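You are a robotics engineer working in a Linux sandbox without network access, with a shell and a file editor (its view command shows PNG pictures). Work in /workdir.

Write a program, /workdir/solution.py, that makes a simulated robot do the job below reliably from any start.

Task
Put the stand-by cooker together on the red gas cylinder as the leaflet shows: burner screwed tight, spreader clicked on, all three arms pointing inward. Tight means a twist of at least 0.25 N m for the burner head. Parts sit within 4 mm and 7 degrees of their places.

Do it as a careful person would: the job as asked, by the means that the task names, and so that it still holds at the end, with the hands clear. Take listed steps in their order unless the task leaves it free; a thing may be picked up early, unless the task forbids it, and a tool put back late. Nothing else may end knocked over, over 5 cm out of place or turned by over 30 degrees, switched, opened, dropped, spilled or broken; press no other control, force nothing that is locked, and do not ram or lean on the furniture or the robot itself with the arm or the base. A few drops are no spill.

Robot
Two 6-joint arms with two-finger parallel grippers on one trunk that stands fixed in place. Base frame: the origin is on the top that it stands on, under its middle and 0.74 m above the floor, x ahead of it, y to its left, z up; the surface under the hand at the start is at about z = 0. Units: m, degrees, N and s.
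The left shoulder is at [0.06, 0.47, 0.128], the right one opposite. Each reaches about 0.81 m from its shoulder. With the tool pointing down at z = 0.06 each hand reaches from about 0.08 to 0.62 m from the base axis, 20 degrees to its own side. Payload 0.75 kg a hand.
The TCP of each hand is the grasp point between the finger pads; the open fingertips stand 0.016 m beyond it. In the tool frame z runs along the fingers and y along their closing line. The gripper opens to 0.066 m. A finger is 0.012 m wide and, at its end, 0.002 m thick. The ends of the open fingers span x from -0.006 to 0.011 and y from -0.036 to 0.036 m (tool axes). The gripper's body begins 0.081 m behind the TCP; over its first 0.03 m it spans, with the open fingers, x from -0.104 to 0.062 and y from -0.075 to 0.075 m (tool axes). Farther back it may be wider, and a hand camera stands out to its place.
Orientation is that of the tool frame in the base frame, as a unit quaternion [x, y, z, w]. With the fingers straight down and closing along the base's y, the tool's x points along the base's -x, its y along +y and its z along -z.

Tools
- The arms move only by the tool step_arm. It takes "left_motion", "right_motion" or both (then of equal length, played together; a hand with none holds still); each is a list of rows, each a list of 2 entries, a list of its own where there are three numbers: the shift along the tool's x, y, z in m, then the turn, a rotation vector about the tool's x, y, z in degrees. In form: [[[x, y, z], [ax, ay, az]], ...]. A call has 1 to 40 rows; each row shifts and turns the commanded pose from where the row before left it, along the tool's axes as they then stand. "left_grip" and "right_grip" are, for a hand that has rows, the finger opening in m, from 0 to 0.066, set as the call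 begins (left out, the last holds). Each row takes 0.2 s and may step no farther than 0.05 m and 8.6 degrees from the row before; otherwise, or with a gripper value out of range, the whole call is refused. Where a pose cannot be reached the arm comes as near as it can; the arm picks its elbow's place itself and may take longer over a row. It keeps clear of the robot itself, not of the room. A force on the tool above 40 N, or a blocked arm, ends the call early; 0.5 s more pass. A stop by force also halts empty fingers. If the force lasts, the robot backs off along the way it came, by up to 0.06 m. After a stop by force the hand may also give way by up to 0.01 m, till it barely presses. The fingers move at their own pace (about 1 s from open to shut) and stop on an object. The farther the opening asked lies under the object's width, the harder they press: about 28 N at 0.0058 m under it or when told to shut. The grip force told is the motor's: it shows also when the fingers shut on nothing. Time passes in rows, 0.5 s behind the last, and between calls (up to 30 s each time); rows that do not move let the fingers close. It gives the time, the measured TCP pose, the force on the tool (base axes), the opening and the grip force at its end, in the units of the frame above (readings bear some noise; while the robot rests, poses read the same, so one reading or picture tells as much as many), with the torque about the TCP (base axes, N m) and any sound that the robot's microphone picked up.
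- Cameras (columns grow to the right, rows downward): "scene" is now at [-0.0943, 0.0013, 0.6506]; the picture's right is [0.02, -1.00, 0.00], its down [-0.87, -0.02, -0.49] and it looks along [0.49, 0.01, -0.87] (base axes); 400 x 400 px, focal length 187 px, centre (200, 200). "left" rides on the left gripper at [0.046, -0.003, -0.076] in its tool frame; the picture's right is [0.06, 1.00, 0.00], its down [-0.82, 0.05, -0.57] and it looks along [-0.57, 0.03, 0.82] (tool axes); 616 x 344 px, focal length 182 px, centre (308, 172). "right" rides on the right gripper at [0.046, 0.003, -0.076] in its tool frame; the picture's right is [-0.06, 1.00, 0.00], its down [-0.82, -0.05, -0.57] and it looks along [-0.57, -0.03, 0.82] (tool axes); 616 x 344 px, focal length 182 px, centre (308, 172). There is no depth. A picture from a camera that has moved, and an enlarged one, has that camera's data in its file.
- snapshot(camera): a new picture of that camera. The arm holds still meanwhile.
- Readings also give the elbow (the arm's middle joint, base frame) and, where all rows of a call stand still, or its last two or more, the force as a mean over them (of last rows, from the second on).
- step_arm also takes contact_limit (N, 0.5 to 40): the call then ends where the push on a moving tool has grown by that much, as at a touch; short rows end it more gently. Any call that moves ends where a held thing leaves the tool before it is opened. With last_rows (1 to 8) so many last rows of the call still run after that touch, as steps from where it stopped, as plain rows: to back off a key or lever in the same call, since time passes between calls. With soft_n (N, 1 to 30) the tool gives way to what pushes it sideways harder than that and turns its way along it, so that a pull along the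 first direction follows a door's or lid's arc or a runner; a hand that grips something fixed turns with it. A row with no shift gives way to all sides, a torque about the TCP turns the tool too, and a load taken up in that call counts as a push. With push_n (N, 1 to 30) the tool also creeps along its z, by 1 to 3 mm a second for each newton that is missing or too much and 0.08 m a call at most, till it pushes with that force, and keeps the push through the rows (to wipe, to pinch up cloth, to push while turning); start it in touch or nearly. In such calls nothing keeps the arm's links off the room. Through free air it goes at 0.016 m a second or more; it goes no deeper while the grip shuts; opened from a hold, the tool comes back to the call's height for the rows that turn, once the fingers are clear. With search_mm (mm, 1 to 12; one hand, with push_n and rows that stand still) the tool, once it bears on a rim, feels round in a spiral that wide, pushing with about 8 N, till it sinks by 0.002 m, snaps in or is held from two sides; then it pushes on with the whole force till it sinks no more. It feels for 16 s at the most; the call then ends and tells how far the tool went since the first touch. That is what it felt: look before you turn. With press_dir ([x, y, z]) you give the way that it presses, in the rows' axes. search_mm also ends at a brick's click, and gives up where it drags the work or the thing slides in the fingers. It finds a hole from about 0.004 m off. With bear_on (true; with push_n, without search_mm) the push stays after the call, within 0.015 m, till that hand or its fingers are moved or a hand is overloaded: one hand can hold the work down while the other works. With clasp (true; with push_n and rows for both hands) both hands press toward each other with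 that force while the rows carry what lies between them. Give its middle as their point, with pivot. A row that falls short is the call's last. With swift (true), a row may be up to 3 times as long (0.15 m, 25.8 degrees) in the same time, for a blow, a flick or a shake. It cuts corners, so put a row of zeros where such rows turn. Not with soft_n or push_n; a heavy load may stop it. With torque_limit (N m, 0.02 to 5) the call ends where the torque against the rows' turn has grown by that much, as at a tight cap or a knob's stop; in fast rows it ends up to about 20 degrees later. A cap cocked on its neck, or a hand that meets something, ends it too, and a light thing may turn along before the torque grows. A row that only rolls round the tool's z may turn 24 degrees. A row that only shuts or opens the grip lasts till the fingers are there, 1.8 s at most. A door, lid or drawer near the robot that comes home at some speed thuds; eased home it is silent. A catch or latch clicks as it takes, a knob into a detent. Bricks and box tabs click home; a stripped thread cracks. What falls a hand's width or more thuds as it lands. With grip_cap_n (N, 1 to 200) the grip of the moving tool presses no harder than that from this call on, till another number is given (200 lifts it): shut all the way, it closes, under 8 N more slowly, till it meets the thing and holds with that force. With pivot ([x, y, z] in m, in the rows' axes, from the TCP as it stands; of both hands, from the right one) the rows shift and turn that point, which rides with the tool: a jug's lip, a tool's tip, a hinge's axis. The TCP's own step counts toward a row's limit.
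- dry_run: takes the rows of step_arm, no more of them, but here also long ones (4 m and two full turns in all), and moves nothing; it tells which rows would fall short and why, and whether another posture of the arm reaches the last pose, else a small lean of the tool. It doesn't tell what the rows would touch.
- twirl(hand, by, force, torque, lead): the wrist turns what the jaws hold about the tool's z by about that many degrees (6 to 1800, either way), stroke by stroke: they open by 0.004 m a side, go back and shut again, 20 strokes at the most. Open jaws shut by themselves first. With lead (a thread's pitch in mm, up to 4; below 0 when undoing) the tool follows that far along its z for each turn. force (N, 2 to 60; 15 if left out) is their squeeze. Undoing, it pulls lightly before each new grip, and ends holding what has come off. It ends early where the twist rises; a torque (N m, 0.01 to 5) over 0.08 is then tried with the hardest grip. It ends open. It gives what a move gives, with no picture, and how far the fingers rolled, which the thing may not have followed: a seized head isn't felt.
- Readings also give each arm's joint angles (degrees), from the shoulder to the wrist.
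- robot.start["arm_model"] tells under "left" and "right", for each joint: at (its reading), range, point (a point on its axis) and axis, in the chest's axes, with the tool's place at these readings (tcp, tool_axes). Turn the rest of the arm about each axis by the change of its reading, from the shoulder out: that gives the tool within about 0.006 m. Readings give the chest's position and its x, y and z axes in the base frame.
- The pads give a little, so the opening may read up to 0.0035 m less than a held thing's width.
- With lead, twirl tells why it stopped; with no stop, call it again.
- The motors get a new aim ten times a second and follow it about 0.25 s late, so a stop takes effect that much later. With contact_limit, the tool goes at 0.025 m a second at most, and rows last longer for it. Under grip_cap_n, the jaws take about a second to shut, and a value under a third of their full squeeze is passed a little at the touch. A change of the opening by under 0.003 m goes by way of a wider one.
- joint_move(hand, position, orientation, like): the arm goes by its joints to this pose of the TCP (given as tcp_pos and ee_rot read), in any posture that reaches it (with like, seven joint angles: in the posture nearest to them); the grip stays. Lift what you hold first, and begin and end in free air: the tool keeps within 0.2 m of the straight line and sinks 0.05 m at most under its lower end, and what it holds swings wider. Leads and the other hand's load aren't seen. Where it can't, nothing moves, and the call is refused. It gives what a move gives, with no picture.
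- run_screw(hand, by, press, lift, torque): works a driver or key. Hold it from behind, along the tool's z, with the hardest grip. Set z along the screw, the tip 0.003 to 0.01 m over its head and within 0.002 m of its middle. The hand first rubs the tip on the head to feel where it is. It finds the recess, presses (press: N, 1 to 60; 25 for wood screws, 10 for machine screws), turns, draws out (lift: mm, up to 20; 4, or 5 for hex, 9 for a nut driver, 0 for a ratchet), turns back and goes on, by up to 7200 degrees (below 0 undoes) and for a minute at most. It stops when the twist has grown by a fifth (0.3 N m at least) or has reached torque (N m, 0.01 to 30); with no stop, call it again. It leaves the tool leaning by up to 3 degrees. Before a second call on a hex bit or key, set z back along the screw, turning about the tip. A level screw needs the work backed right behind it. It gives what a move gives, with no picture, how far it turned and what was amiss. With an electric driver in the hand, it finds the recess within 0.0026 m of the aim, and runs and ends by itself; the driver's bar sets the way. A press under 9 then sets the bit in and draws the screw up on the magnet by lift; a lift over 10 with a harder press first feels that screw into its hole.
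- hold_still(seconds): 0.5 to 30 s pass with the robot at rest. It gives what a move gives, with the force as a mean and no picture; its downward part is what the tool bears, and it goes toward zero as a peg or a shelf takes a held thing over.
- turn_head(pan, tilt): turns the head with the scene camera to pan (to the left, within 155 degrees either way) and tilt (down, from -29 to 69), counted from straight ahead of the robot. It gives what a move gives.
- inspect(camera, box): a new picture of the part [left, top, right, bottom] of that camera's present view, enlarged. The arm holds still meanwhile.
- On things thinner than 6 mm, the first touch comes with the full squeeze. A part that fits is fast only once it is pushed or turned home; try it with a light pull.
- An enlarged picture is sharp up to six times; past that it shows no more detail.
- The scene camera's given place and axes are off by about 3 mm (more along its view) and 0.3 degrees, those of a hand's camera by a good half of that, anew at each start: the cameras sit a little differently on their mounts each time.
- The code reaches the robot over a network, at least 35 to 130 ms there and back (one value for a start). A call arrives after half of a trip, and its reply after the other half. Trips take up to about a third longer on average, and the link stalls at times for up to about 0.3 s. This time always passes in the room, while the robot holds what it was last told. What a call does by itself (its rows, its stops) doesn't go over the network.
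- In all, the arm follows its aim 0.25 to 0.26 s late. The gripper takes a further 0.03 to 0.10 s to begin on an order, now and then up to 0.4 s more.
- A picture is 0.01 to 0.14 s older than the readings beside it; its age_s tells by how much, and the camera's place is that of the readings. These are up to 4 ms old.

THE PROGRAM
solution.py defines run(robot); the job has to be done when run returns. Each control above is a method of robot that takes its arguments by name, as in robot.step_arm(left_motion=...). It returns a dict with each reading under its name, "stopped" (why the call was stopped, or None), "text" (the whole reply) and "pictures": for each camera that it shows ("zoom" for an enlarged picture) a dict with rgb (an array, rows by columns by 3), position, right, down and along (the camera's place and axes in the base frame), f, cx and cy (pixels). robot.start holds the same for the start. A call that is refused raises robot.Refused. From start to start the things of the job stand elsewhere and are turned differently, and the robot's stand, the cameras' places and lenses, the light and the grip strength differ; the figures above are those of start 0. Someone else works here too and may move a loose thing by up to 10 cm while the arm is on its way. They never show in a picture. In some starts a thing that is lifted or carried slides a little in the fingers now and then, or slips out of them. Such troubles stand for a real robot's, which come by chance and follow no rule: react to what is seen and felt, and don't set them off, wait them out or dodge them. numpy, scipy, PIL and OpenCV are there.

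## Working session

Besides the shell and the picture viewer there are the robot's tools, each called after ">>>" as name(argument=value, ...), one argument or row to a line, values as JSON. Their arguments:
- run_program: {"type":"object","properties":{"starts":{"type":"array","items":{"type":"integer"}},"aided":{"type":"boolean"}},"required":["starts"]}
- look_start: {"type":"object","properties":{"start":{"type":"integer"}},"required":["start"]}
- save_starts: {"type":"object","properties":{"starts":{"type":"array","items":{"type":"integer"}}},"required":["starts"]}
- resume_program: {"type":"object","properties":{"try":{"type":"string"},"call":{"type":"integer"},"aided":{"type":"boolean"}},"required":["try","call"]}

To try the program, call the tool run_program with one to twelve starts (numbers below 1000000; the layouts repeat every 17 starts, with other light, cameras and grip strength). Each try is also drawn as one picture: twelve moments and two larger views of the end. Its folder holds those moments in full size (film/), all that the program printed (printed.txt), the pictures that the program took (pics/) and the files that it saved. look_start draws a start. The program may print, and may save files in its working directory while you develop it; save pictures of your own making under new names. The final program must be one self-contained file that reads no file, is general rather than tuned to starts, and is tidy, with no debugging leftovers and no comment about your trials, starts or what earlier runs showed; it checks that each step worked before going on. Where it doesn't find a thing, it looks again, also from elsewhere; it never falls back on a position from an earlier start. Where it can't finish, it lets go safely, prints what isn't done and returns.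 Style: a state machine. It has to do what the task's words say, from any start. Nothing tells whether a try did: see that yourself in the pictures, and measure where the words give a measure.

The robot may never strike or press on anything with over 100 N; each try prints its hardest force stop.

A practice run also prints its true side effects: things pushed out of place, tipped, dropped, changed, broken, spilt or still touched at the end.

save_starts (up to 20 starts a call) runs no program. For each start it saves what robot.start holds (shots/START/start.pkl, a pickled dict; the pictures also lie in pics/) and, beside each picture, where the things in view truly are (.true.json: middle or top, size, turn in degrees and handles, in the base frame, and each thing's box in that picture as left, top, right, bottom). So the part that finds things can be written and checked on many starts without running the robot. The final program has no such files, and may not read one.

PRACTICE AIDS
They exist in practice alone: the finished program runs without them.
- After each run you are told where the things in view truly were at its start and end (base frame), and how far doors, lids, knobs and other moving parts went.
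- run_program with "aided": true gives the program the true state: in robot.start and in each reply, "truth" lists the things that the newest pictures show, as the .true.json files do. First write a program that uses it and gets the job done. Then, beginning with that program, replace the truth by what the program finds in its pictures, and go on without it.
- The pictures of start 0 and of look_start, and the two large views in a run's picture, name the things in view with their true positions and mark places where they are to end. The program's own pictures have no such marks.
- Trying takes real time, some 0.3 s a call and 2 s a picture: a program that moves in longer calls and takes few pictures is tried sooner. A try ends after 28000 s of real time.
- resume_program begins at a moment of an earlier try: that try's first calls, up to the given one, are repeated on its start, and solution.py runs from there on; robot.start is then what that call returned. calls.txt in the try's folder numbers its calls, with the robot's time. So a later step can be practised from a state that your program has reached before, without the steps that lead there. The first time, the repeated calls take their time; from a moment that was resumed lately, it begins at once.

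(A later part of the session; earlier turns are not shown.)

View /workdir/runs/044_start351/film.png

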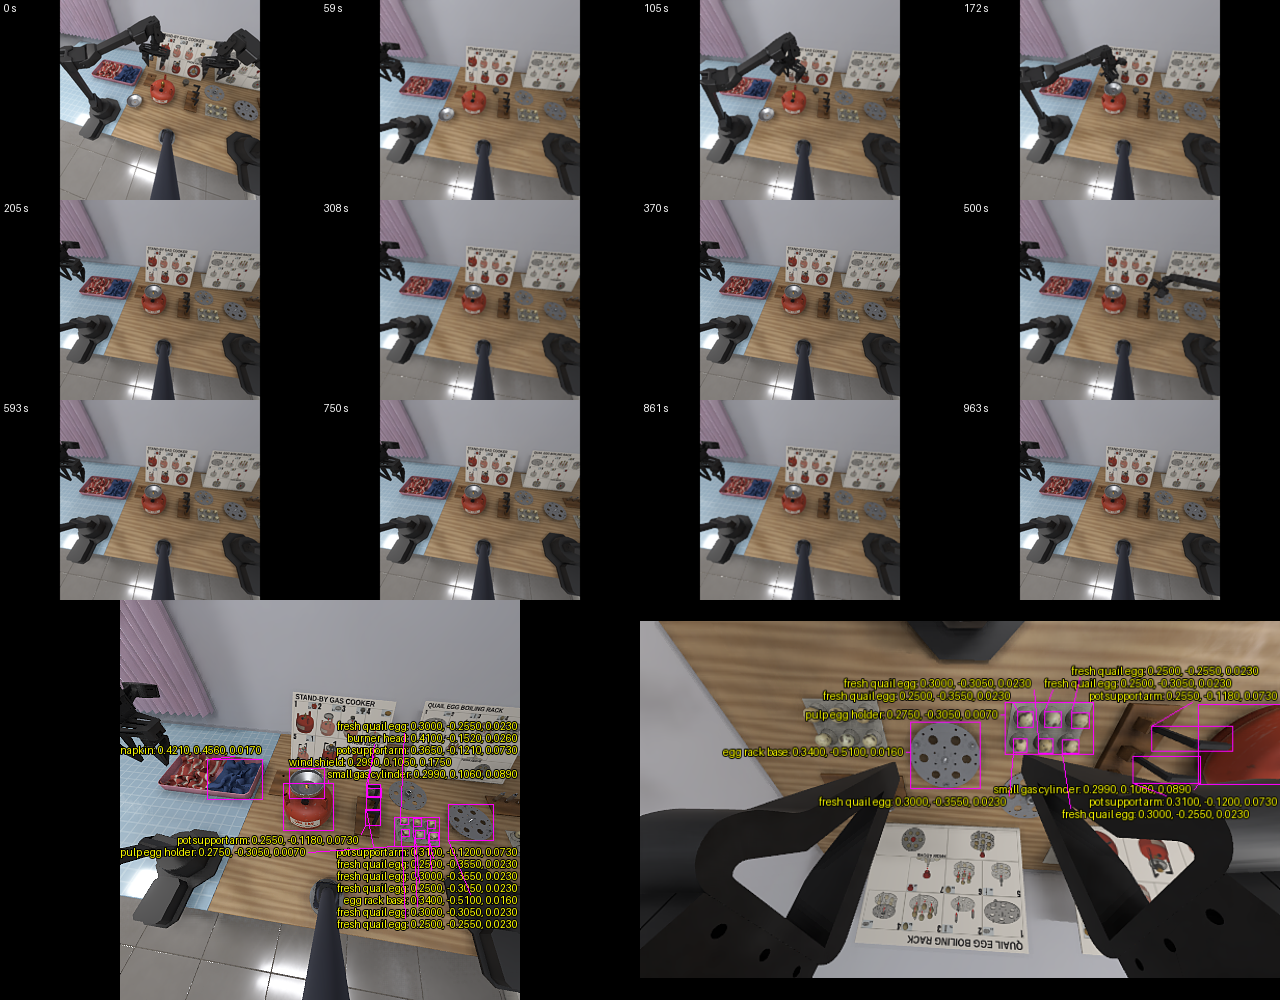

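```bash
cd /workdir; ls runs/044_start351 runs/044_start351/pics | head -300 | tr '\n' ' '; echo; cat dev/p80_scene.py
```

```text
runs/044_start351: calls.txt film film.png pics printed.txt solution.py  runs/044_start351/pics: 000_left.json 000_left.png 000_right.json 000_right.png 000_scene.json 000_scene.png 007_scene.json 007_scene.png 008_zoom.json 008_zoom.png 009_zoom.json 009_zoom.png 010_zoom.json 010_zoom.png 011_zoom.json 011_zoom.png 013_zoom.json 013_zoom.png 014_zoom.json 014_zoom.png 016_zoom.json 016_zoom.png 017_zoom.json 017_zoom.png 019_zoom.json 019_zoom.png 020_zoom.json 020_zoom.png 024_right.json 024_right.png 026_right.json 026_right.png 028_right.json 028_right.png 031_right.json 031_right.png 036_left.json 036_left.png 039_left.json 039_left.png 041_left.json 041_left.png 044_left.json 044_left.png 047_zoom.json 047_zoom.png 050_zoom.json 050_zoom.png 052_zoom.json 052_zoom.png 056_zoom.json 056_zoom.png 059_zoom.json 059_zoom.png 061_zoom.json 061_zoom.png 064_zoom.json 064_zoom.png 065_zoom.json 065_zoom.png 068_zoom.json 068_zoom.png 069_zoom.json 069_zoom.png 071_zoom.json 071_zoom.png 072_zoom.json 072_zoom.png 074_zoom.json 074_zoom.png 075_zoom.json 075_zoom.png 079_zoom.json 079_zoom.png 080_zoom.json 080_zoom.png 083_zoom.json 083_zoom.png 089_scene.json 089_scene.png 090_zoom.json 090_zoom.png 091_zoom.json 091_zoom.png 092_zoom.json 092_zoom.png 093_zoom.json 093_zoom.png 094_zoom.json 094_zoom.png 095_zoom.json 095_zoom.png 096_zoom.json 096_zoom.png 097_zoom.json 097_zoom.png 099_zoom.json 099_zoom.png 100_zoom.json 100_zoom.png 102_zoom.json 102_zoom.png 103_zoom.json 103_zoom.png 104_zoom.json 104_zoom.png 105_zoom.json 105_zoom.png 106_zoom.json 106_zoom.png 107_zoom.json 107_zoom.png 108_zoom.json 108_zoom.png 110_zoom.json 110_zoom.png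 111_zoom.json 111_zoom.png 112_zoom.json 112_zoom.png 113_zoom.json 113_zoom.png 114_zoom.json 114_zoom.png 115_zoom.json 115_zoom.png 118_zoom.json 118_zoom.png 123_scene.json 123_scene.png 124_zoom.json 124_zoom.png 125_zoom.json 125_zoom.png 126_zoom.json 126_zoom.png 127_zoom.json 127_zoom.png 128_zoom.json 128_zoom.png 129_zoom.json 129_zoom.png 130_zoom.json 130_zoom.png 131_zoom.json 131_zoom.png 133_zoom.json 133_zoom.png 134_zoom.json 134_zoom.png 135_zoom.json 135_zoom.png 137_zoom.json 137_zoom.png 138_zoom.json 138_zoom.png 139_zoom.json 139_zoom.png 140_zoom.json 140_zoom.png 141_zoom.json 141_zoom.png 142_zoom.json 142_zoom.png 143_zoom.json 143_zoom.png 144_zoom.json 144_zoom.png 146_zoom.json 146_zoom.png 148_zoom.json 148_zoom.png 154_scene.json 154_scene.png 155_zoom.json 155_zoom.png 156_zoom.json 156_zoom.png 157_zoom.json 157_zoom.png 158_zoom.json 158_zoom.png 159_zoom.json 159_zoom.png 160_zoom.json 160_zoom.png 161_zoom.json 161_zoom.png 162_zoom.json 162_zoom.png 163_zoom.json 163_zoom.png 164_zoom.json 164_zoom.png 166_zoom.json 166_zoom.png 167_zoom.json 167_zoom.png 168_zoom.json 168_zoom.png 169_zoom.json 169_zoom.png 170_zoom.json 170_zoom.png 171_zoom.json 171_zoom.png 172_zoom.json 172_zoom.png 173_zoom.json 173_zoom.png 174_zoom.json 174_zoom.png 175_zoom.json 175_zoom.png 176_zoom.json 176_zoom.png 177_zoom.json 177_zoom.png 178_zoom.json 178_zoom.png 181_zoom.json 181_zoom.png 187_scene.json 187_scene.png 188_zoom.json 188_zoom.png 189_zoom.json 189_zoom.png 190_zoom.json 190_zoom.png 191_zoom.json 191_zoom.png 192_zoom.json 192_zoom.png 193_zoom.json 193_zoom.png 194_zoom.json 194_zoom.png 195_zoom.json 195_zoom.png 196_zoom.json 196_zoom.png 197_zoom.json 197_zoom.png 199_zoom.json 199_zoom.png 200_zoom.json 200_zoom.png 201_zoom.json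 201_zoom.png 202_zoom.json 202_zoom.png 203_zoom.json 203_zoom.png 204_zoom.json 204_zoom.png 205_zoom.json 205_zoom.png 206_zoom.json 206_zoom.png 207_zoom.json 207_zoom.png 208_zoom.json 208_zoom.png 211_zoom.json 211_zoom.png 216_scene.json 216_scene.png 217_zoom.json 217_zoom.png 218_zoom.json 218_zoom.png 219_zoom.json 219_zoom.png 220_zoom.json 220_zoom.png 221_zoom.json 221_zoom.png 222_zoom.json 222_zoom.png 223_zoom.json 223_zoom.png 224_zoom.json 224_zoom.png 225_zoom.json 225_zoom.png 226_zoom.json 226_zoom.png 227_zoom.json 227_zoom.png 229_zoom.json 
# ---------------------------------------------------------------------------- the things of the job

RELAY = 25  # the cost of laying a part down on its way, to take it anew


def spun(T, step, span=360):
    return [turn('z', a) @ T for a in range(0, span, step)]


def around(reach, step, rise=0.0):
    """Shifts across the table, and up and down by a rise."""
    return grid((reach, step), (reach, step), (rise, 2 * step))


class Thing(Body):
    """Something to be found.

    rests are the poses in which it may stand or lie at the origin; sway (degrees) and heave (mm) tell how
    far it may seem to be off them.  It is sought in steps of step over the region (middle, half sides),
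    where so many tries are fitted; the likeness sure will do if there is no better one, and one that is
    higher by lead ends the search."""

    name, make, rests, sway, heave, step = '', None, [np.eye(4)], (0.3, 0.3, 3), 0, 0.005
    region, tries, sure, lead = ((0.35, 0.08), (0.34, 0.45)), 9, 0.5, 0.0
    strayed = False  # whether it has been lost from a hand or from its place

    def __init__(self, T=np.eye(4), parent=None):
        super().__init__(type(self).make(), T, parent=parent)
        self.known = False

    @property
    def located(self):
        """Whether it is known where this is, or what it sits on; a thing in a hand doesn't count."""
        return getattr(self.chain[-1], 'known', False)

    @property
    def in_the_way(self):
        """Whether to keep clear of it: a big thing that has been lost may well be about where it was."""
        return self.located or isinstance(self.chain[-1], (Cylinder, Holder)) and self.chain[-1].strayed

    @property
    def resting(self):
        """The pose to be expected, without the lean and height that a hand's errors lend it."""
        top = apply(self.T, [0, 0, 0.14])
        return shift(*top[:2]) @ turn('z', heading(self.T[:3, 0]))

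    @property
    def stances(self):
        """The poses that a close look has to try."""
        return [self.resting]

    def rests_near(self, T):
        """Its rests, with their middles over that of a pose."""
        middle = self.shape.middle
        return [pose((apply(T, middle) - apply(R, middle)) * [1, 1, 0]) @ R for R in self.rests]

    def credit(self, view, T):
        """How well a view agrees with a pose in what the outline doesn't tell."""
        return 1.0


class Leaflet(Thing):
    name, make, sway, step, region = 'leaflet', make_leaflet, (0.2, 0.3, 2), 0.01, ((0.54, 0.08), (0.17, 0.3))
    sure = 0.58
    rests = [turn('z', a) for a in range(-15, 16, 3)]


class Tray(Thing):
    name, make, sway, step, region = 'tray', make_tray, (0.2, 0.2, 2), 0.008, ((0.39, 0.53), (0.15, 0.2))
    rests = [turn('z', a) for a in range(-12, 13, 3)]


class Cylinder(Thing):
    name, make, heave, sure = 'cylinder', make_cylinder, 4, 0.54

    @property
    def rests(self):
        return spun(turn('z', heading(self.T[:3, 0]) - 60), 5, 120)


class Socket(Thing):
    name, make, sure = 'socket', make_socket, 0.56


class Holder(Thing):
    name, make, rests, sure = 'arm holder', make_holder, spun(np.eye(4), 8), 0.58


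class Part(Thing):
    """Something to be mounted.

    grasps are (cost, tool pose) pairs, which may be turned by any of spins; those that cost RELAY or
    more serve only to lay it elsewhere.  The fingers come opened to opening, read within widths when they hold, and
    let go by opening to parting.
    entry, release and seat are the heights of its foot over the cylinder's bottom where it meets what
    takes it, where it is let go and where it ends; play (mm, degrees) is how loosely it sits there."""

    spins, lifts, step, lead = spun(np.eye(4), 10), (0.06,), 0.004, 0.1
    grasps, opening, widths, parting = [], 0.066, (0, 0), 0.066
    entry, release, seat, play = 0, 0, 0, (0.3, 0.5)
    tall = 0.0  # how much farther than usual it reaches up between the fingers
    slide = 0.012  # how far it can slide in the fingers
    aside = 0.0  # how far it has to be held aside for the cylinder to be seen
    crown = 0.0  # the height of the top on which it can be pressed home
    pressed = False  # whether that has been tried since it was set on

    @property
    def stances(self):
        return [self.T, *self.rests_near(self.T)]

    @property
    def poised(self):
        """Its pose; if it sits loosely on something, the upright one in the middle of its play."""
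        if self.parent is None:
            return self.T
        return self.parent.world @ pose(self.T[:3, 3]) @ turn('z', heading(self.T[:3, 0]))

    def settled(self, T):
        """The rest that it falls into when it is let go at a pose."""
        rests = np.concatenate(np.array(self.rests_near(T))[:, None] @ np.array(self.spins))
        return rests[np.argmax((rests[:, :3, :3] * T[:3, :3]).sum((1, 2)))]

    def backed(self, tools, share=1.0):
        """Tool poses drawn back along the fingers till these are clear of the part, or by a share of that."""
        tools, way = tools.copy(), tools[..., :3, 2]
        tools[..., :3, 3] -= share * way * (0.05 + self.tall * way[..., 2:] ** 4)
        return tools


class Shield(Part):
    name, make, sway, sure = 'wind shield', make_shield, (1, 1, 0), 0.48
    grasps = [((lean / 20) ** 2, shift(-0.055, 0, 0.028) @ downward(90, lean) @ shift(z=-0.008))
              for lean in range(-30, 31, 10)]
    opening, widths, parting, aside = 0.026, (0.0008, 0.006), 0.018, 0.09
    entry, release, seat, play = 0.178, 0.160, 0.158, ((1, 1, 0.3), 0.5)


class Head(Part):
    name, make, sway, sure, tries = 'burner head', make_head, (5, 5, 0), 0.47, 24
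    rests = [shift(z=0.002), shift(z=0.063) @ turn('y', 180)]
    rests += [T for tilt in (66, 78, 90) for T in spun(shift(z=0.025) @ turn('y', tilt) @ shift(z=-0.037), 12)]
    rests += [turn('z', a) @ shift(z=0.001) @ turn('y', 165) @ shift(z=-0.063) @ turn('z', a)
              for a in range(0, 360, 30)]
    widths, pitch, band = (0.046, 0.054), 0.0015, 0.047  # band is the height of its ribbed part's middle
    entry, release, seat, play = 0.178, 0.167, 0.160, ((0.3, 0.3, 1.5), 0.5)

    def grasp(self, lean):
        return shift(z=self.band) @ downward(0, lean) @ shift(z=-0.005)

    @property
    def grasps(self):
        grasps = [(((lean - 15) / 25) ** 2 if abs(lean) < 75 else RELAY, self.grasp(lean))
                  for lean in range(-110, 111, 10)]
        return grasps + [(RELAY, self.grasp(135)), (2 * RELAY, self.grasp(165))]

    def credit(self, view, T):
        """Seen from the side and near enough, its band shows ribs."""
        eye = apply(inv(T), view.camera[:3, 3]) - self.band * UP
        if abs(unit(eye)[2]) > 0.55 or view.f * MM < 0.8 * np.linalg.norm(eye):
            return 1.0
        phi, z = np.meshgrid(heading(eye) * DEG + np.arange(-20, 21) / 26, np.arange(40, 55))
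        ribs = apply(T, np.stack([26 * np.cos(phi), 26 * np.sin(phi), z], -1) * MM)
        light = sample(view.rgb, view.project(ribs)).mean(-1)
        along, across = (np.median(np.abs(np.diff(light, axis=axis))) for axis in (0, 1))
        return np.interp((across - along) / (light.mean() + 20), (0.01, 0.08), (0.65, 1.25))


class Spreader(Part):
    name, make, sway, sure, step = 'flame spreader', make_spreader, (8, 8, 0), 0.55, 0.003
    rests = [shift(z=0.004), shift(z=0.014) @ turn('y', 180)]
    grasps = [((lean / 20) ** 2, shift(z=0.009) @ downward(0, lean) @ shift(-0.002, 0, -0.0115 - abs(lean) * 0.08 * MM))
              for lean in range(-30, 31, 10)]
    # Upside down: by a corner of the fingertips, to be turned over; from above, to be moved to where that can be done.
    grasps += [(cost, shift(z=0.0086) @ downward(0, lean) @ shift(x * MM, 0, -0.0165))
               for cost, lean, x in ((RELAY, 135, 2.2), (3 * RELAY, 180, -2.8))]
    opening, widths, parting = 0.058, (0.034, 0.046), 0.056
    entry, release, seat, crown = 0.2235, 0.2165, 0.2165, 0.0116

    def credit(self, view, T):
        """Only its underside has a dark hole in the middle."""
        under = apply(inv(T), view.camera[:3, 3])[2] < 0
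        face = apply(T, grid((0.012, MM), (0.012, MM), (0, 1)) + self.crown * UP * (not under))
        light = cv2.GaussianBlur(sample(view.rgb, view.project(face)).mean(-1).reshape(25, 25), (0, 0), 1.2) + 5
        holed = (light / cv2.morphologyEx(light, cv2.MORPH_CLOSE, np.ones((13, 13))))[7:-7, 7:-7].min() < 0.65
        return 1.0 if holed == under else 0.6


class Arm(Part):
    name, make, sway, sure = 'pot support arm', make_arm, (1.5, 1.5, 3), 0.55
    rests = [T for side in (-90, 90) for T in spun(shift(z=0.004) @ turn('x', side) @ shift(z=-0.07), 8)]
    spins, lifts, tall, slide = [np.eye(4)], (0.012, 0.03, 0.06), 0.028, 0.045
    # By its flat sides; by its edges, clear of its bar; by the fingertips if it lies.  Its foot stays in sight.
    grasps = [((height - 60) / 12 + (lean / 45) ** 2, shift(z=height * MM) @ downward(0, lean))
              for height in (60, 66, 72) for lean in (0, 10, 20, 30, 40)]
    grasps += [(cost, shift(z=height * MM) @ downward(yaw, lean) @ shift(7 * MM))
               for yaw in (-90, 90) for cost, height, lean in
               ((1.6, 71, 35), (1.9, 70, 42), (2.0, 76, 42), (2.3, 70, 50), (3.2, 77, 50), (3.6, 70, 57))]
    grasps += [(4, shift(z=0.054) @ downward(yaw, lean) @ shift(z=-0.013))
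               for yaw in (-90, 90) for lean in (58, 64, 70)]
    grasps += [(RELAY, shift(z=height * MM) @ downward(yaw, lean) @ shift(z=-0.013)) for yaw in (-90, 90)
               for height in (40, 62, 84) for lean in (-115, -90, -65, 65, 90, 115)]
    opening, widths, parting = 0.021, (0.005, 0.0115), 0.017
    entry, release, seat, play, crown = 0.158, 0.137, 0.128, (0.4, 1), 0.115


SOCKETS = [turn('z', 120 * k) @ shift(0.075) @ turn('z', 180) for k in range(3)]
SLOTS = [shift(0, y, 0.015) @ turn('y', 1) for y in (-0.055, 0, 0.055)]


class Turned(Setback):
    """A part lies otherwise than it seemed from afar."""

    remedy = 'choose'


class Laid(Setback):
    """A part had to be laid down on its way."""

    remedy = 'survey'


class Lost(Setback):
    """A thing is not where it was."""

    def __init__(self, thing):
        super().__init__(f'the {thing.name} is not where it was')
        self.thing = thing


class Scene:
    """Where the things are, and the looks that tell."""

    TILES = [np.array(list(itertools.product((0.03, 0.62), ys, (0, 0.05)))) for ys in ((0.04, 0.5), (-0.33, 0.14))]

    def __init__(self):
        self.stand = Body(make_stand(), np.eye(4))
        self.leaflet, self.tray, self.cylinder, self.holder = Leaflet(), Tray(), Cylinder(), Holder()
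        self.shield, self.head, self.spreader = Shield(), Head(), Spreader()
        self.arms = [Arm(parent=self.holder).expect(T, Arm.play) for T in SLOTS]
        self.sockets = [Socket(T, self.cylinder) for T in SOCKETS]
        self.parts = [self.shield, self.head, self.spreader, *self.arms]
        self.things = [self.leaflet, self.cylinder, self.holder, *self.parts, *self.sockets, self.tray]
        self.mounted, self.tight, self.clicked = [], False, False

    @property
    def held(self):
        return [thing for thing in self.things if thing.parent not in (None, *self.things)]

    def arm_at(self, base, T):
        there = (arm for arm in self.arms if arm.parent is base and np.linalg.norm((arm.T - T)[:2, 3]) < 0.02)
        return next(there, None)

    def socket_at(self, place):
        return min(self.sockets, key=lambda socket: gap(socket.T, place))

    def place_of(self, part):
        """The place on the cylinder that a part has."""
        return self.socket_at(part.T).T if part in self.arms else np.eye(4)

    def lose(self, thing):
        """Notes that it is no longer known where a thing is."""
        thing.place(thing.world, None)
        thing.known, thing.strayed = False, True
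        self.mounted = [part for part in self.mounted if part is not thing]

    def family(self, thing):
        """A thing and what sits on it."""
        return [other for other in self.things if thing in other.chain]

    def others(self, thing=None):
        """The known things that are neither this one, nor on it, nor in a hand."""
        return [other for other in self.things if thing not in other.chain and other.located]

    def room(self, without=None, floor=Room.FLOOR):
        things = [thing for thing in self.things if thing.in_the_way and without not in thing.chain]
        return Room([self.stand, *things], floor)

    def cast(self, view, without=()):
        """The bodies that may hide something in a view."""
        return [view.carrier, *(thing for thing in self.others() + self.held if thing not in without)]

    def whole(self, thing, members=None):
        """The shape of a thing together with what sits on it, or of some of these, in the thing's frame."""
        shape = Shape(thing.shape.hue)
        for member in members or self.family(thing):
            shape.add(member.shape, inv(thing.world) @ member.world)
        return shape

    def spot(self, thing, camera, views):
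        """Seeks a thing where it last was, then all over the table in some views; tells whether it is found."""
        shape, others, room = self.whole(thing), [camera.body, *self.others(thing)], self.room(thing, floor=-1)
        doubt, found = ((4, 4, thing.heave), thing.sway), []

        def free(places):
            return room.clearance((np.pad(places[:, :2], ((0, 0), (0, 2))) + [0, 0, 0.015, 0])[:, None]) > 0.012

        def matches(view, poses, shifts, step, count=6):
            results = sweep(view, shape, poses, shifts, step, doubt, others, count, level=True)
            return [(likeness * thing.credit(view, guess.T) * min(1.0, view.bared(guess, others) / 0.6), guess)
                    for likeness, guess in results if free(apply(guess.T, [shape.middle]))[0]]

        def guesses():
            if thing.known:
                yield thing.world
            (x, y), (a, b) = thing.region
            places, doubtful = grid((a, thing.step), (b, thing.step), (0, 1)) + [x, y, 0], []
            for view in views:
                results = matches(view, thing.rests, places[free(places)], thing.step, thing.tries)
                middles = np.array([apply(guess.T, shape.middle) for _, guess in results])
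                merits = [likeness - 0.5 * thing.sure for likeness, _ in results]
                chosen = leaders(merits or [0], middles, 0.02, thing.tries // 3)
                yield from (results[k][1].T for k in chosen[:2])
                doubtful += [results[k][1].T for k in chosen[2:]]
            yield from doubtful

        for T in guesses():
            view = camera.view(margin(apply(T, shape.corners), 0.015))
            found += matches(view, thing.rests_near(T), around(0.02, thing.step / 2), thing.step / 2)
            if best(found)[0] > thing.sure + thing.lead:
                break
        likeness, guess = best(found)
        if likeness > thing.sure:
            thing.place(guess.T, None)
            thing.known = True
        return likeness > thing.sure

    def recall(self, part, camera):
        """Seeks a strayed part in the holder and on the cylinder; tells whether it is found."""
        berths = [(self.cylinder, np.eye(4))]
        if part in self.arms:
            berths = [(self.holder, T @ shift(z=-part.seat)) for T in SLOTS] + [(self.cylinder, T) for T in SOCKETS]
        for base, place in berths:
            if base.known and not self.arm_at(base, place):
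                part.place(base.world @ place @ shift(z=part.seat), base)
                view = camera.view(margin(apply(part.world, part.shape.corners), 0.02))
                if self.fathom(view, part, place) > part.sure:
                    return True
        self.lose(part)
        return False

    def sight(self, hand, thing, reach=0.02):
        """Finds a thing again with a hand's camera, near where it was."""
        view = hand.view(margin(apply(thing.world, thing.shape.corners), reach))
        results = sweep(view, self.whole(thing), thing.stances, around(reach, 0.002, 0.008), 0.002,
                        (3, thing.sway), self.cast(view, self.family(thing)), 8)
        tilts = [min(angle(guess.T[:3, 2], thing.T[:3, 2]), 25) for _, guess in results]
        likeness, guess = best((likeness * thing.credit(view, guess.T) - tilt / 600, guess)
                               for (likeness, guess), tilt in zip(results, tilts))
        if likeness < 0.45:
            raise Lost(thing)
        thing.place(guess.T)
        if thing is self.cylinder:
            self.swivel(view)

    def swivel(self, view):
        """Finds out from its sockets whether the cylinder has been turned."""
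        cylinder, riders = self.cylinder, self.sockets + [arm for arm in self.arms if arm.parent is self.cylinder]
        shape, others = self.whole(cylinder, riders), self.cast(view, riders)
        poses = [cylinder.T @ turn('z', a) for a in range(-24, 25)]
        likeness, guess = best(sweep(view, shape, poses, around(MM, MM), 1.5 * MM, (0.7, (0.1, 0.1, 1)), others, 3))
        if likeness > max(Socket.sure, view.match(Body(shape, cylinder.T), others) + 0.15):
            cylinder.place(guess.T)

    def refine(self, views, doubts, spreads=(1.2, 0.8, 0.5, 0.3)):
        """Fits things, with what sits on them, to views from one place; gives each one's best match."""
        members = [member for thing in doubts for member in self.family(thing)]
        others = self.cast(views[0])
        for thing, doubt in doubts.items():
            thing.expect(thing.T, doubt)
        fit([(view, member) for view in views for member in members], others, spreads, trust=0.15)
        for thing in doubts:
            thing.expect(thing.T)
        return {member: max(view.match(member, others, 25) for view in views) for member in members}

    def seek(self, view, thing, frame, doubt, *searches):
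        """Finds a thing that may have shifted, and gives its likeness.

        Each search (poses, shifts, wariness) tries a frame on the thing at some poses and shifts.
        A new pose has to fit better than the old one; the more wary, the better for each mm and degree."""
        shape, others = Shape(thing.shape.hue).add(thing.shape, inv(frame)), self.cast(view, self.family(thing))
        stayed = Body(shape, thing.world @ frame, doubt)
        fit([(view, stayed)], others, (1, 0.7, 0.5, 0.3), trust=0.15)
        options = [(view.likeness(stayed, others), 0.0, stayed)]
        for poses, shifts, wariness in searches:
            options += [(likeness, 0.08 + wariness * np.dot(gap(stayed.T, body.T), (1 / MM, 1)), body)
                        for likeness, body in sweep(view, shape, poses, shifts, MM, doubt, others, 4)]
        likeness, _, found = max(options, key=lambda option: option[0] - option[1])
        thing.place(found.T @ inv(frame))
        return likeness

    def gauge(self, view, part, grasp):
        """Finds how a part sits in the fingers, where it may have swung, and slid down or, less likely, across."""
        tool = part.world @ grasp
        across = unit(np.cross(tool[:3, 1], UP))
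        down = np.cross(tool[:3, 1], across)
        drops = [grid((reach, MM), (part.slide / 2 + 0.004, MM)) + [0, part.slide / 2 - 0.004] for reach in (0, 0.008)]
        slides, shifts = (drop @ [across, down] for drop in drops)
        poses = [tool @ turn('y', a) for a in range(-24, 25, 2)]
        doubt = ((1.5, 0.4, 1.5), (0.7, 2, 0.7))
        return self.seek(view, part, grasp, doubt, (poses, slides, 0.001), (poses, shifts, 0.005))

    def fathom(self, view, part, place):
        """Finds how deep a part sits in its place."""
        depth = (part.entry - part.seat) / 2
        middle = part.parent.world @ place @ shift(z=part.seat + depth)
        shifts = grid((0.002, MM), (0.002, MM), (depth + 0.002, MM))
        return self.seek(view, part, np.eye(4), (1, 1), ([middle], shifts, 0))

    def pinpoint(self, view, socket):
        """Shifts the cylinder till a socket fits best; its rim's inner and outer edges are easily mixed up."""
        home, before = socket.T, socket.world
        self.seek(view, socket, np.eye(4), (0.7, 0.2), ([before], around(0.004, MM), 0))
        self.cylinder.place(pose((socket.world - before)[:3, 3]) @ self.cylinder.T)
        socket.expect(home)

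    def hoisted(self, view, height):
        """Whether the holder has come up with an arm that was raised by some height."""
        holder, start = self.holder, self.holder.T
        shifts = grid((0.004, MM), (0.004, MM), (height / 2, MM))
        likeness = self.seek(view, holder, np.eye(4), (1.5, 1.5), ([shift(z=height / 2) @ start], shifts, 0))
        rise = holder.T[2, 3] - start[2, 3]
        holder.place(start)
        return likeness > 0.5 and rise > 6 * MM

    def sheathed(self, view, arm):
        """Whether an arm's foot is hidden, as it is inside a socket."""
        eye = apply(inv(arm.world), view.camera[:3, 3])
        pixels = view.project(apply(arm.world, unit(eye * [1, 1, 0]) * 3 * MM + np.outer([2, 3, 4, 5], UP) * MM))
        return not view.holds(pixels).all() or sample(view.tint(GREY_HUE), pixels).mean() < 0.5

    def seated(self, part, loose):
        """Whether a part on the cylinder sits as it should, or, if it may be loose, as it should when just let go."""
        off = inv(self.place_of(part)) @ part.T
        highest = (part.release if loose and part is self.head else part.seat) + 4.5 * MM
        upright = np.linalg.norm(off[:2, 3]) < 3 * MM and angle(off[:3, 2], UP) < 6
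        return upright and off[2, 3] < highest and (part is not self.spreader or self.clicked)

    def mount(self, part):
        part.expect(self.place_of(part) @ shift(z=part.T[2, 3] if part is self.head else part.seat), part.play)
        if part not in self.mounted:
            self.mounted.append(part)


def margin(points, width):
    """Points that take in some others with a margin."""
    return np.vstack([points[::5] + width * way for way in (*np.eye(3), *-np.eye(3))])


def best(results):
    return max(results, key=lambda result: result[0], default=(0.0, None))
```

```bash
cd /workdir; cat dev/mont.py; cat dev/pm.py; sed -n 84,190p runs/044_start351/calls.txt | cut -c1-160
```

```text
import sys,glob
from PIL import Image, ImageDraw
def mont(files,out,cols=3,scale=1.0):
    ims=[Image.open(f).convert('RGB') for f in files]
    w=int(max(i.width for i in ims)*scale);h=int(max(i.height for i in ims)*scale)
    rows=(len(ims)+cols-1)//cols
    W=Image.new('RGB',(w*cols,h*rows))
    for k,(im,f) in enumerate(zip(ims,files)):
        im=im.resize((int(im.width*scale),int(im.height*scale)),Image.LANCZOS)
        ImageDraw.Draw(im).text((3,3),f.split('/')[-1][:-4],fill=(255,255,0))
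        W.paste(im,((k%cols)*w,(k//cols)*h))
    W.save(out)
if __name__=='__main__':
    mont(sys.argv[4:],sys.argv[1],int(sys.argv[2]),float(sys.argv[3]))
# pm.py width run:id ... -> /tmp/g.png   (overlay jpgs from several runs)
import sys,glob
sys.path.insert(0,'/workdir/dev')
from util import *
w=int(sys.argv[1]); ims=[]
for a in sys.argv[2:]:
    r,ids=a.split(':'); run=sorted(glob.glob(f'/workdir/runs/{r}'))[0]
    for x in ids.split(','):
        lo,_,hi=x.partition('-')
        for k in range(int(lo),int(hi or lo)+1):
            for f in glob.glob(f'{run}/v{k:03d}_*.jpg'):
                im=np.array(Image.open(f)); ims.append(label(cv2.resize(im,(w,int(w*im.shape[0]/im.shape[1])),interpolation=cv2.INTER_AREA),r[-7:]+' '+f.split('/')[-1][:-4]))
sheet(ims,'/tmp/g.png',1620)
84 244.0 s inspect
85 246.4 s inspect
86 248.6 s inspect
87 250.3 s inspect
88 252.4 s inspect
89 254.4 s inspect
90 256.5 s inspect
91 258.9 s inspect
92 260.8 s inspect
93 262.8 s inspect
94 264.5 s inspect
95 278.2 s step_arm
96 278.3 s inspect
97 281.4 s step_arm
98 284.2 s step_arm
99 290.3 s step_arm
100 291.4 s turn_head
101 291.5 s snapshot
102 291.6 s inspect
103 291.7 s inspect
104 291.8 s inspect
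105 292.3 s inspect
106 294.5 s inspect
107 295.4 s inspect
108 298.1 s inspect
109 308.0 s inspect
110 309.9 s inspect
111 322.1 s inspect
112 324.3 s inspect
113 326.5 s inspect
114 328.6 s inspect
115 330.6 s inspect
116 333.0 s inspect
117 335.4 s inspect
118 337.3 s inspect
119 339.4 s inspect
120 341.6 s inspect
121 343.3 s inspect
122 357.0 s step_arm
123 357.1 s inspect
124 360.1 s step_arm
125 362.9 s step_arm
126 368.9 s step_arm
127 370.0 s turn_head
128 370.1 s snapshot
129 370.2 s inspect
130 370.3 s inspect
131 370.4 s inspect
132 371.0 s inspect
133 373.1 s inspect
134 373.9 s inspect
135 376.8 s inspect
136 386.7 s inspect
137 388.6 s inspect
138 398.4 s inspect
139 400.1 s inspect
140 402.4 s inspect
141 404.2 s inspect
142 405.9 s inspect
143 407.4 s inspect
144 409.5 s inspect
145 411.3 s inspect
146 413.3 s inspect
147 414.6 s inspect
148 416.0 s inspect
149 417.3 s inspect
150 418.7 s inspect
151 420.0 s inspect
152 432.0 s step_arm
153 432.1 s inspect
154 434.4 s step_arm
155 437.3 s step_arm
156 443.7 s step_arm
157 444.8 s turn_head
158 444.9 s snapshot
159 445.0 s inspect
160 445.1 s inspect
161 445.2 s inspect
162 445.6 s inspect
163 447.3 s inspect
164 448.1 s inspect
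165 450.3 s inspect
166 458.6 s inspect
167 460.0 s inspect
168 468.5 s inspect
169 470.2 s inspect
170 471.6 s inspect
171 473.1 s inspect
172 475.1 s inspect
173 476.7 s inspect
174 478.8 s inspect
175 480.9 s inspect
176 482.8 s inspect
177 484.5 s inspect
178 486.4 s inspect
179 500.4 s step_arm
180 500.5 s inspect
181 502.9 s step_arm
182 505.7 s step_arm
183 511.8 s step_arm
184 512.9 s turn_head
185 513.0 s snapshot
186 513.1 s inspect
187 513.2 s inspect
188 513.3 s inspect
189 513.8 s inspect
190 515.9 s inspect
```

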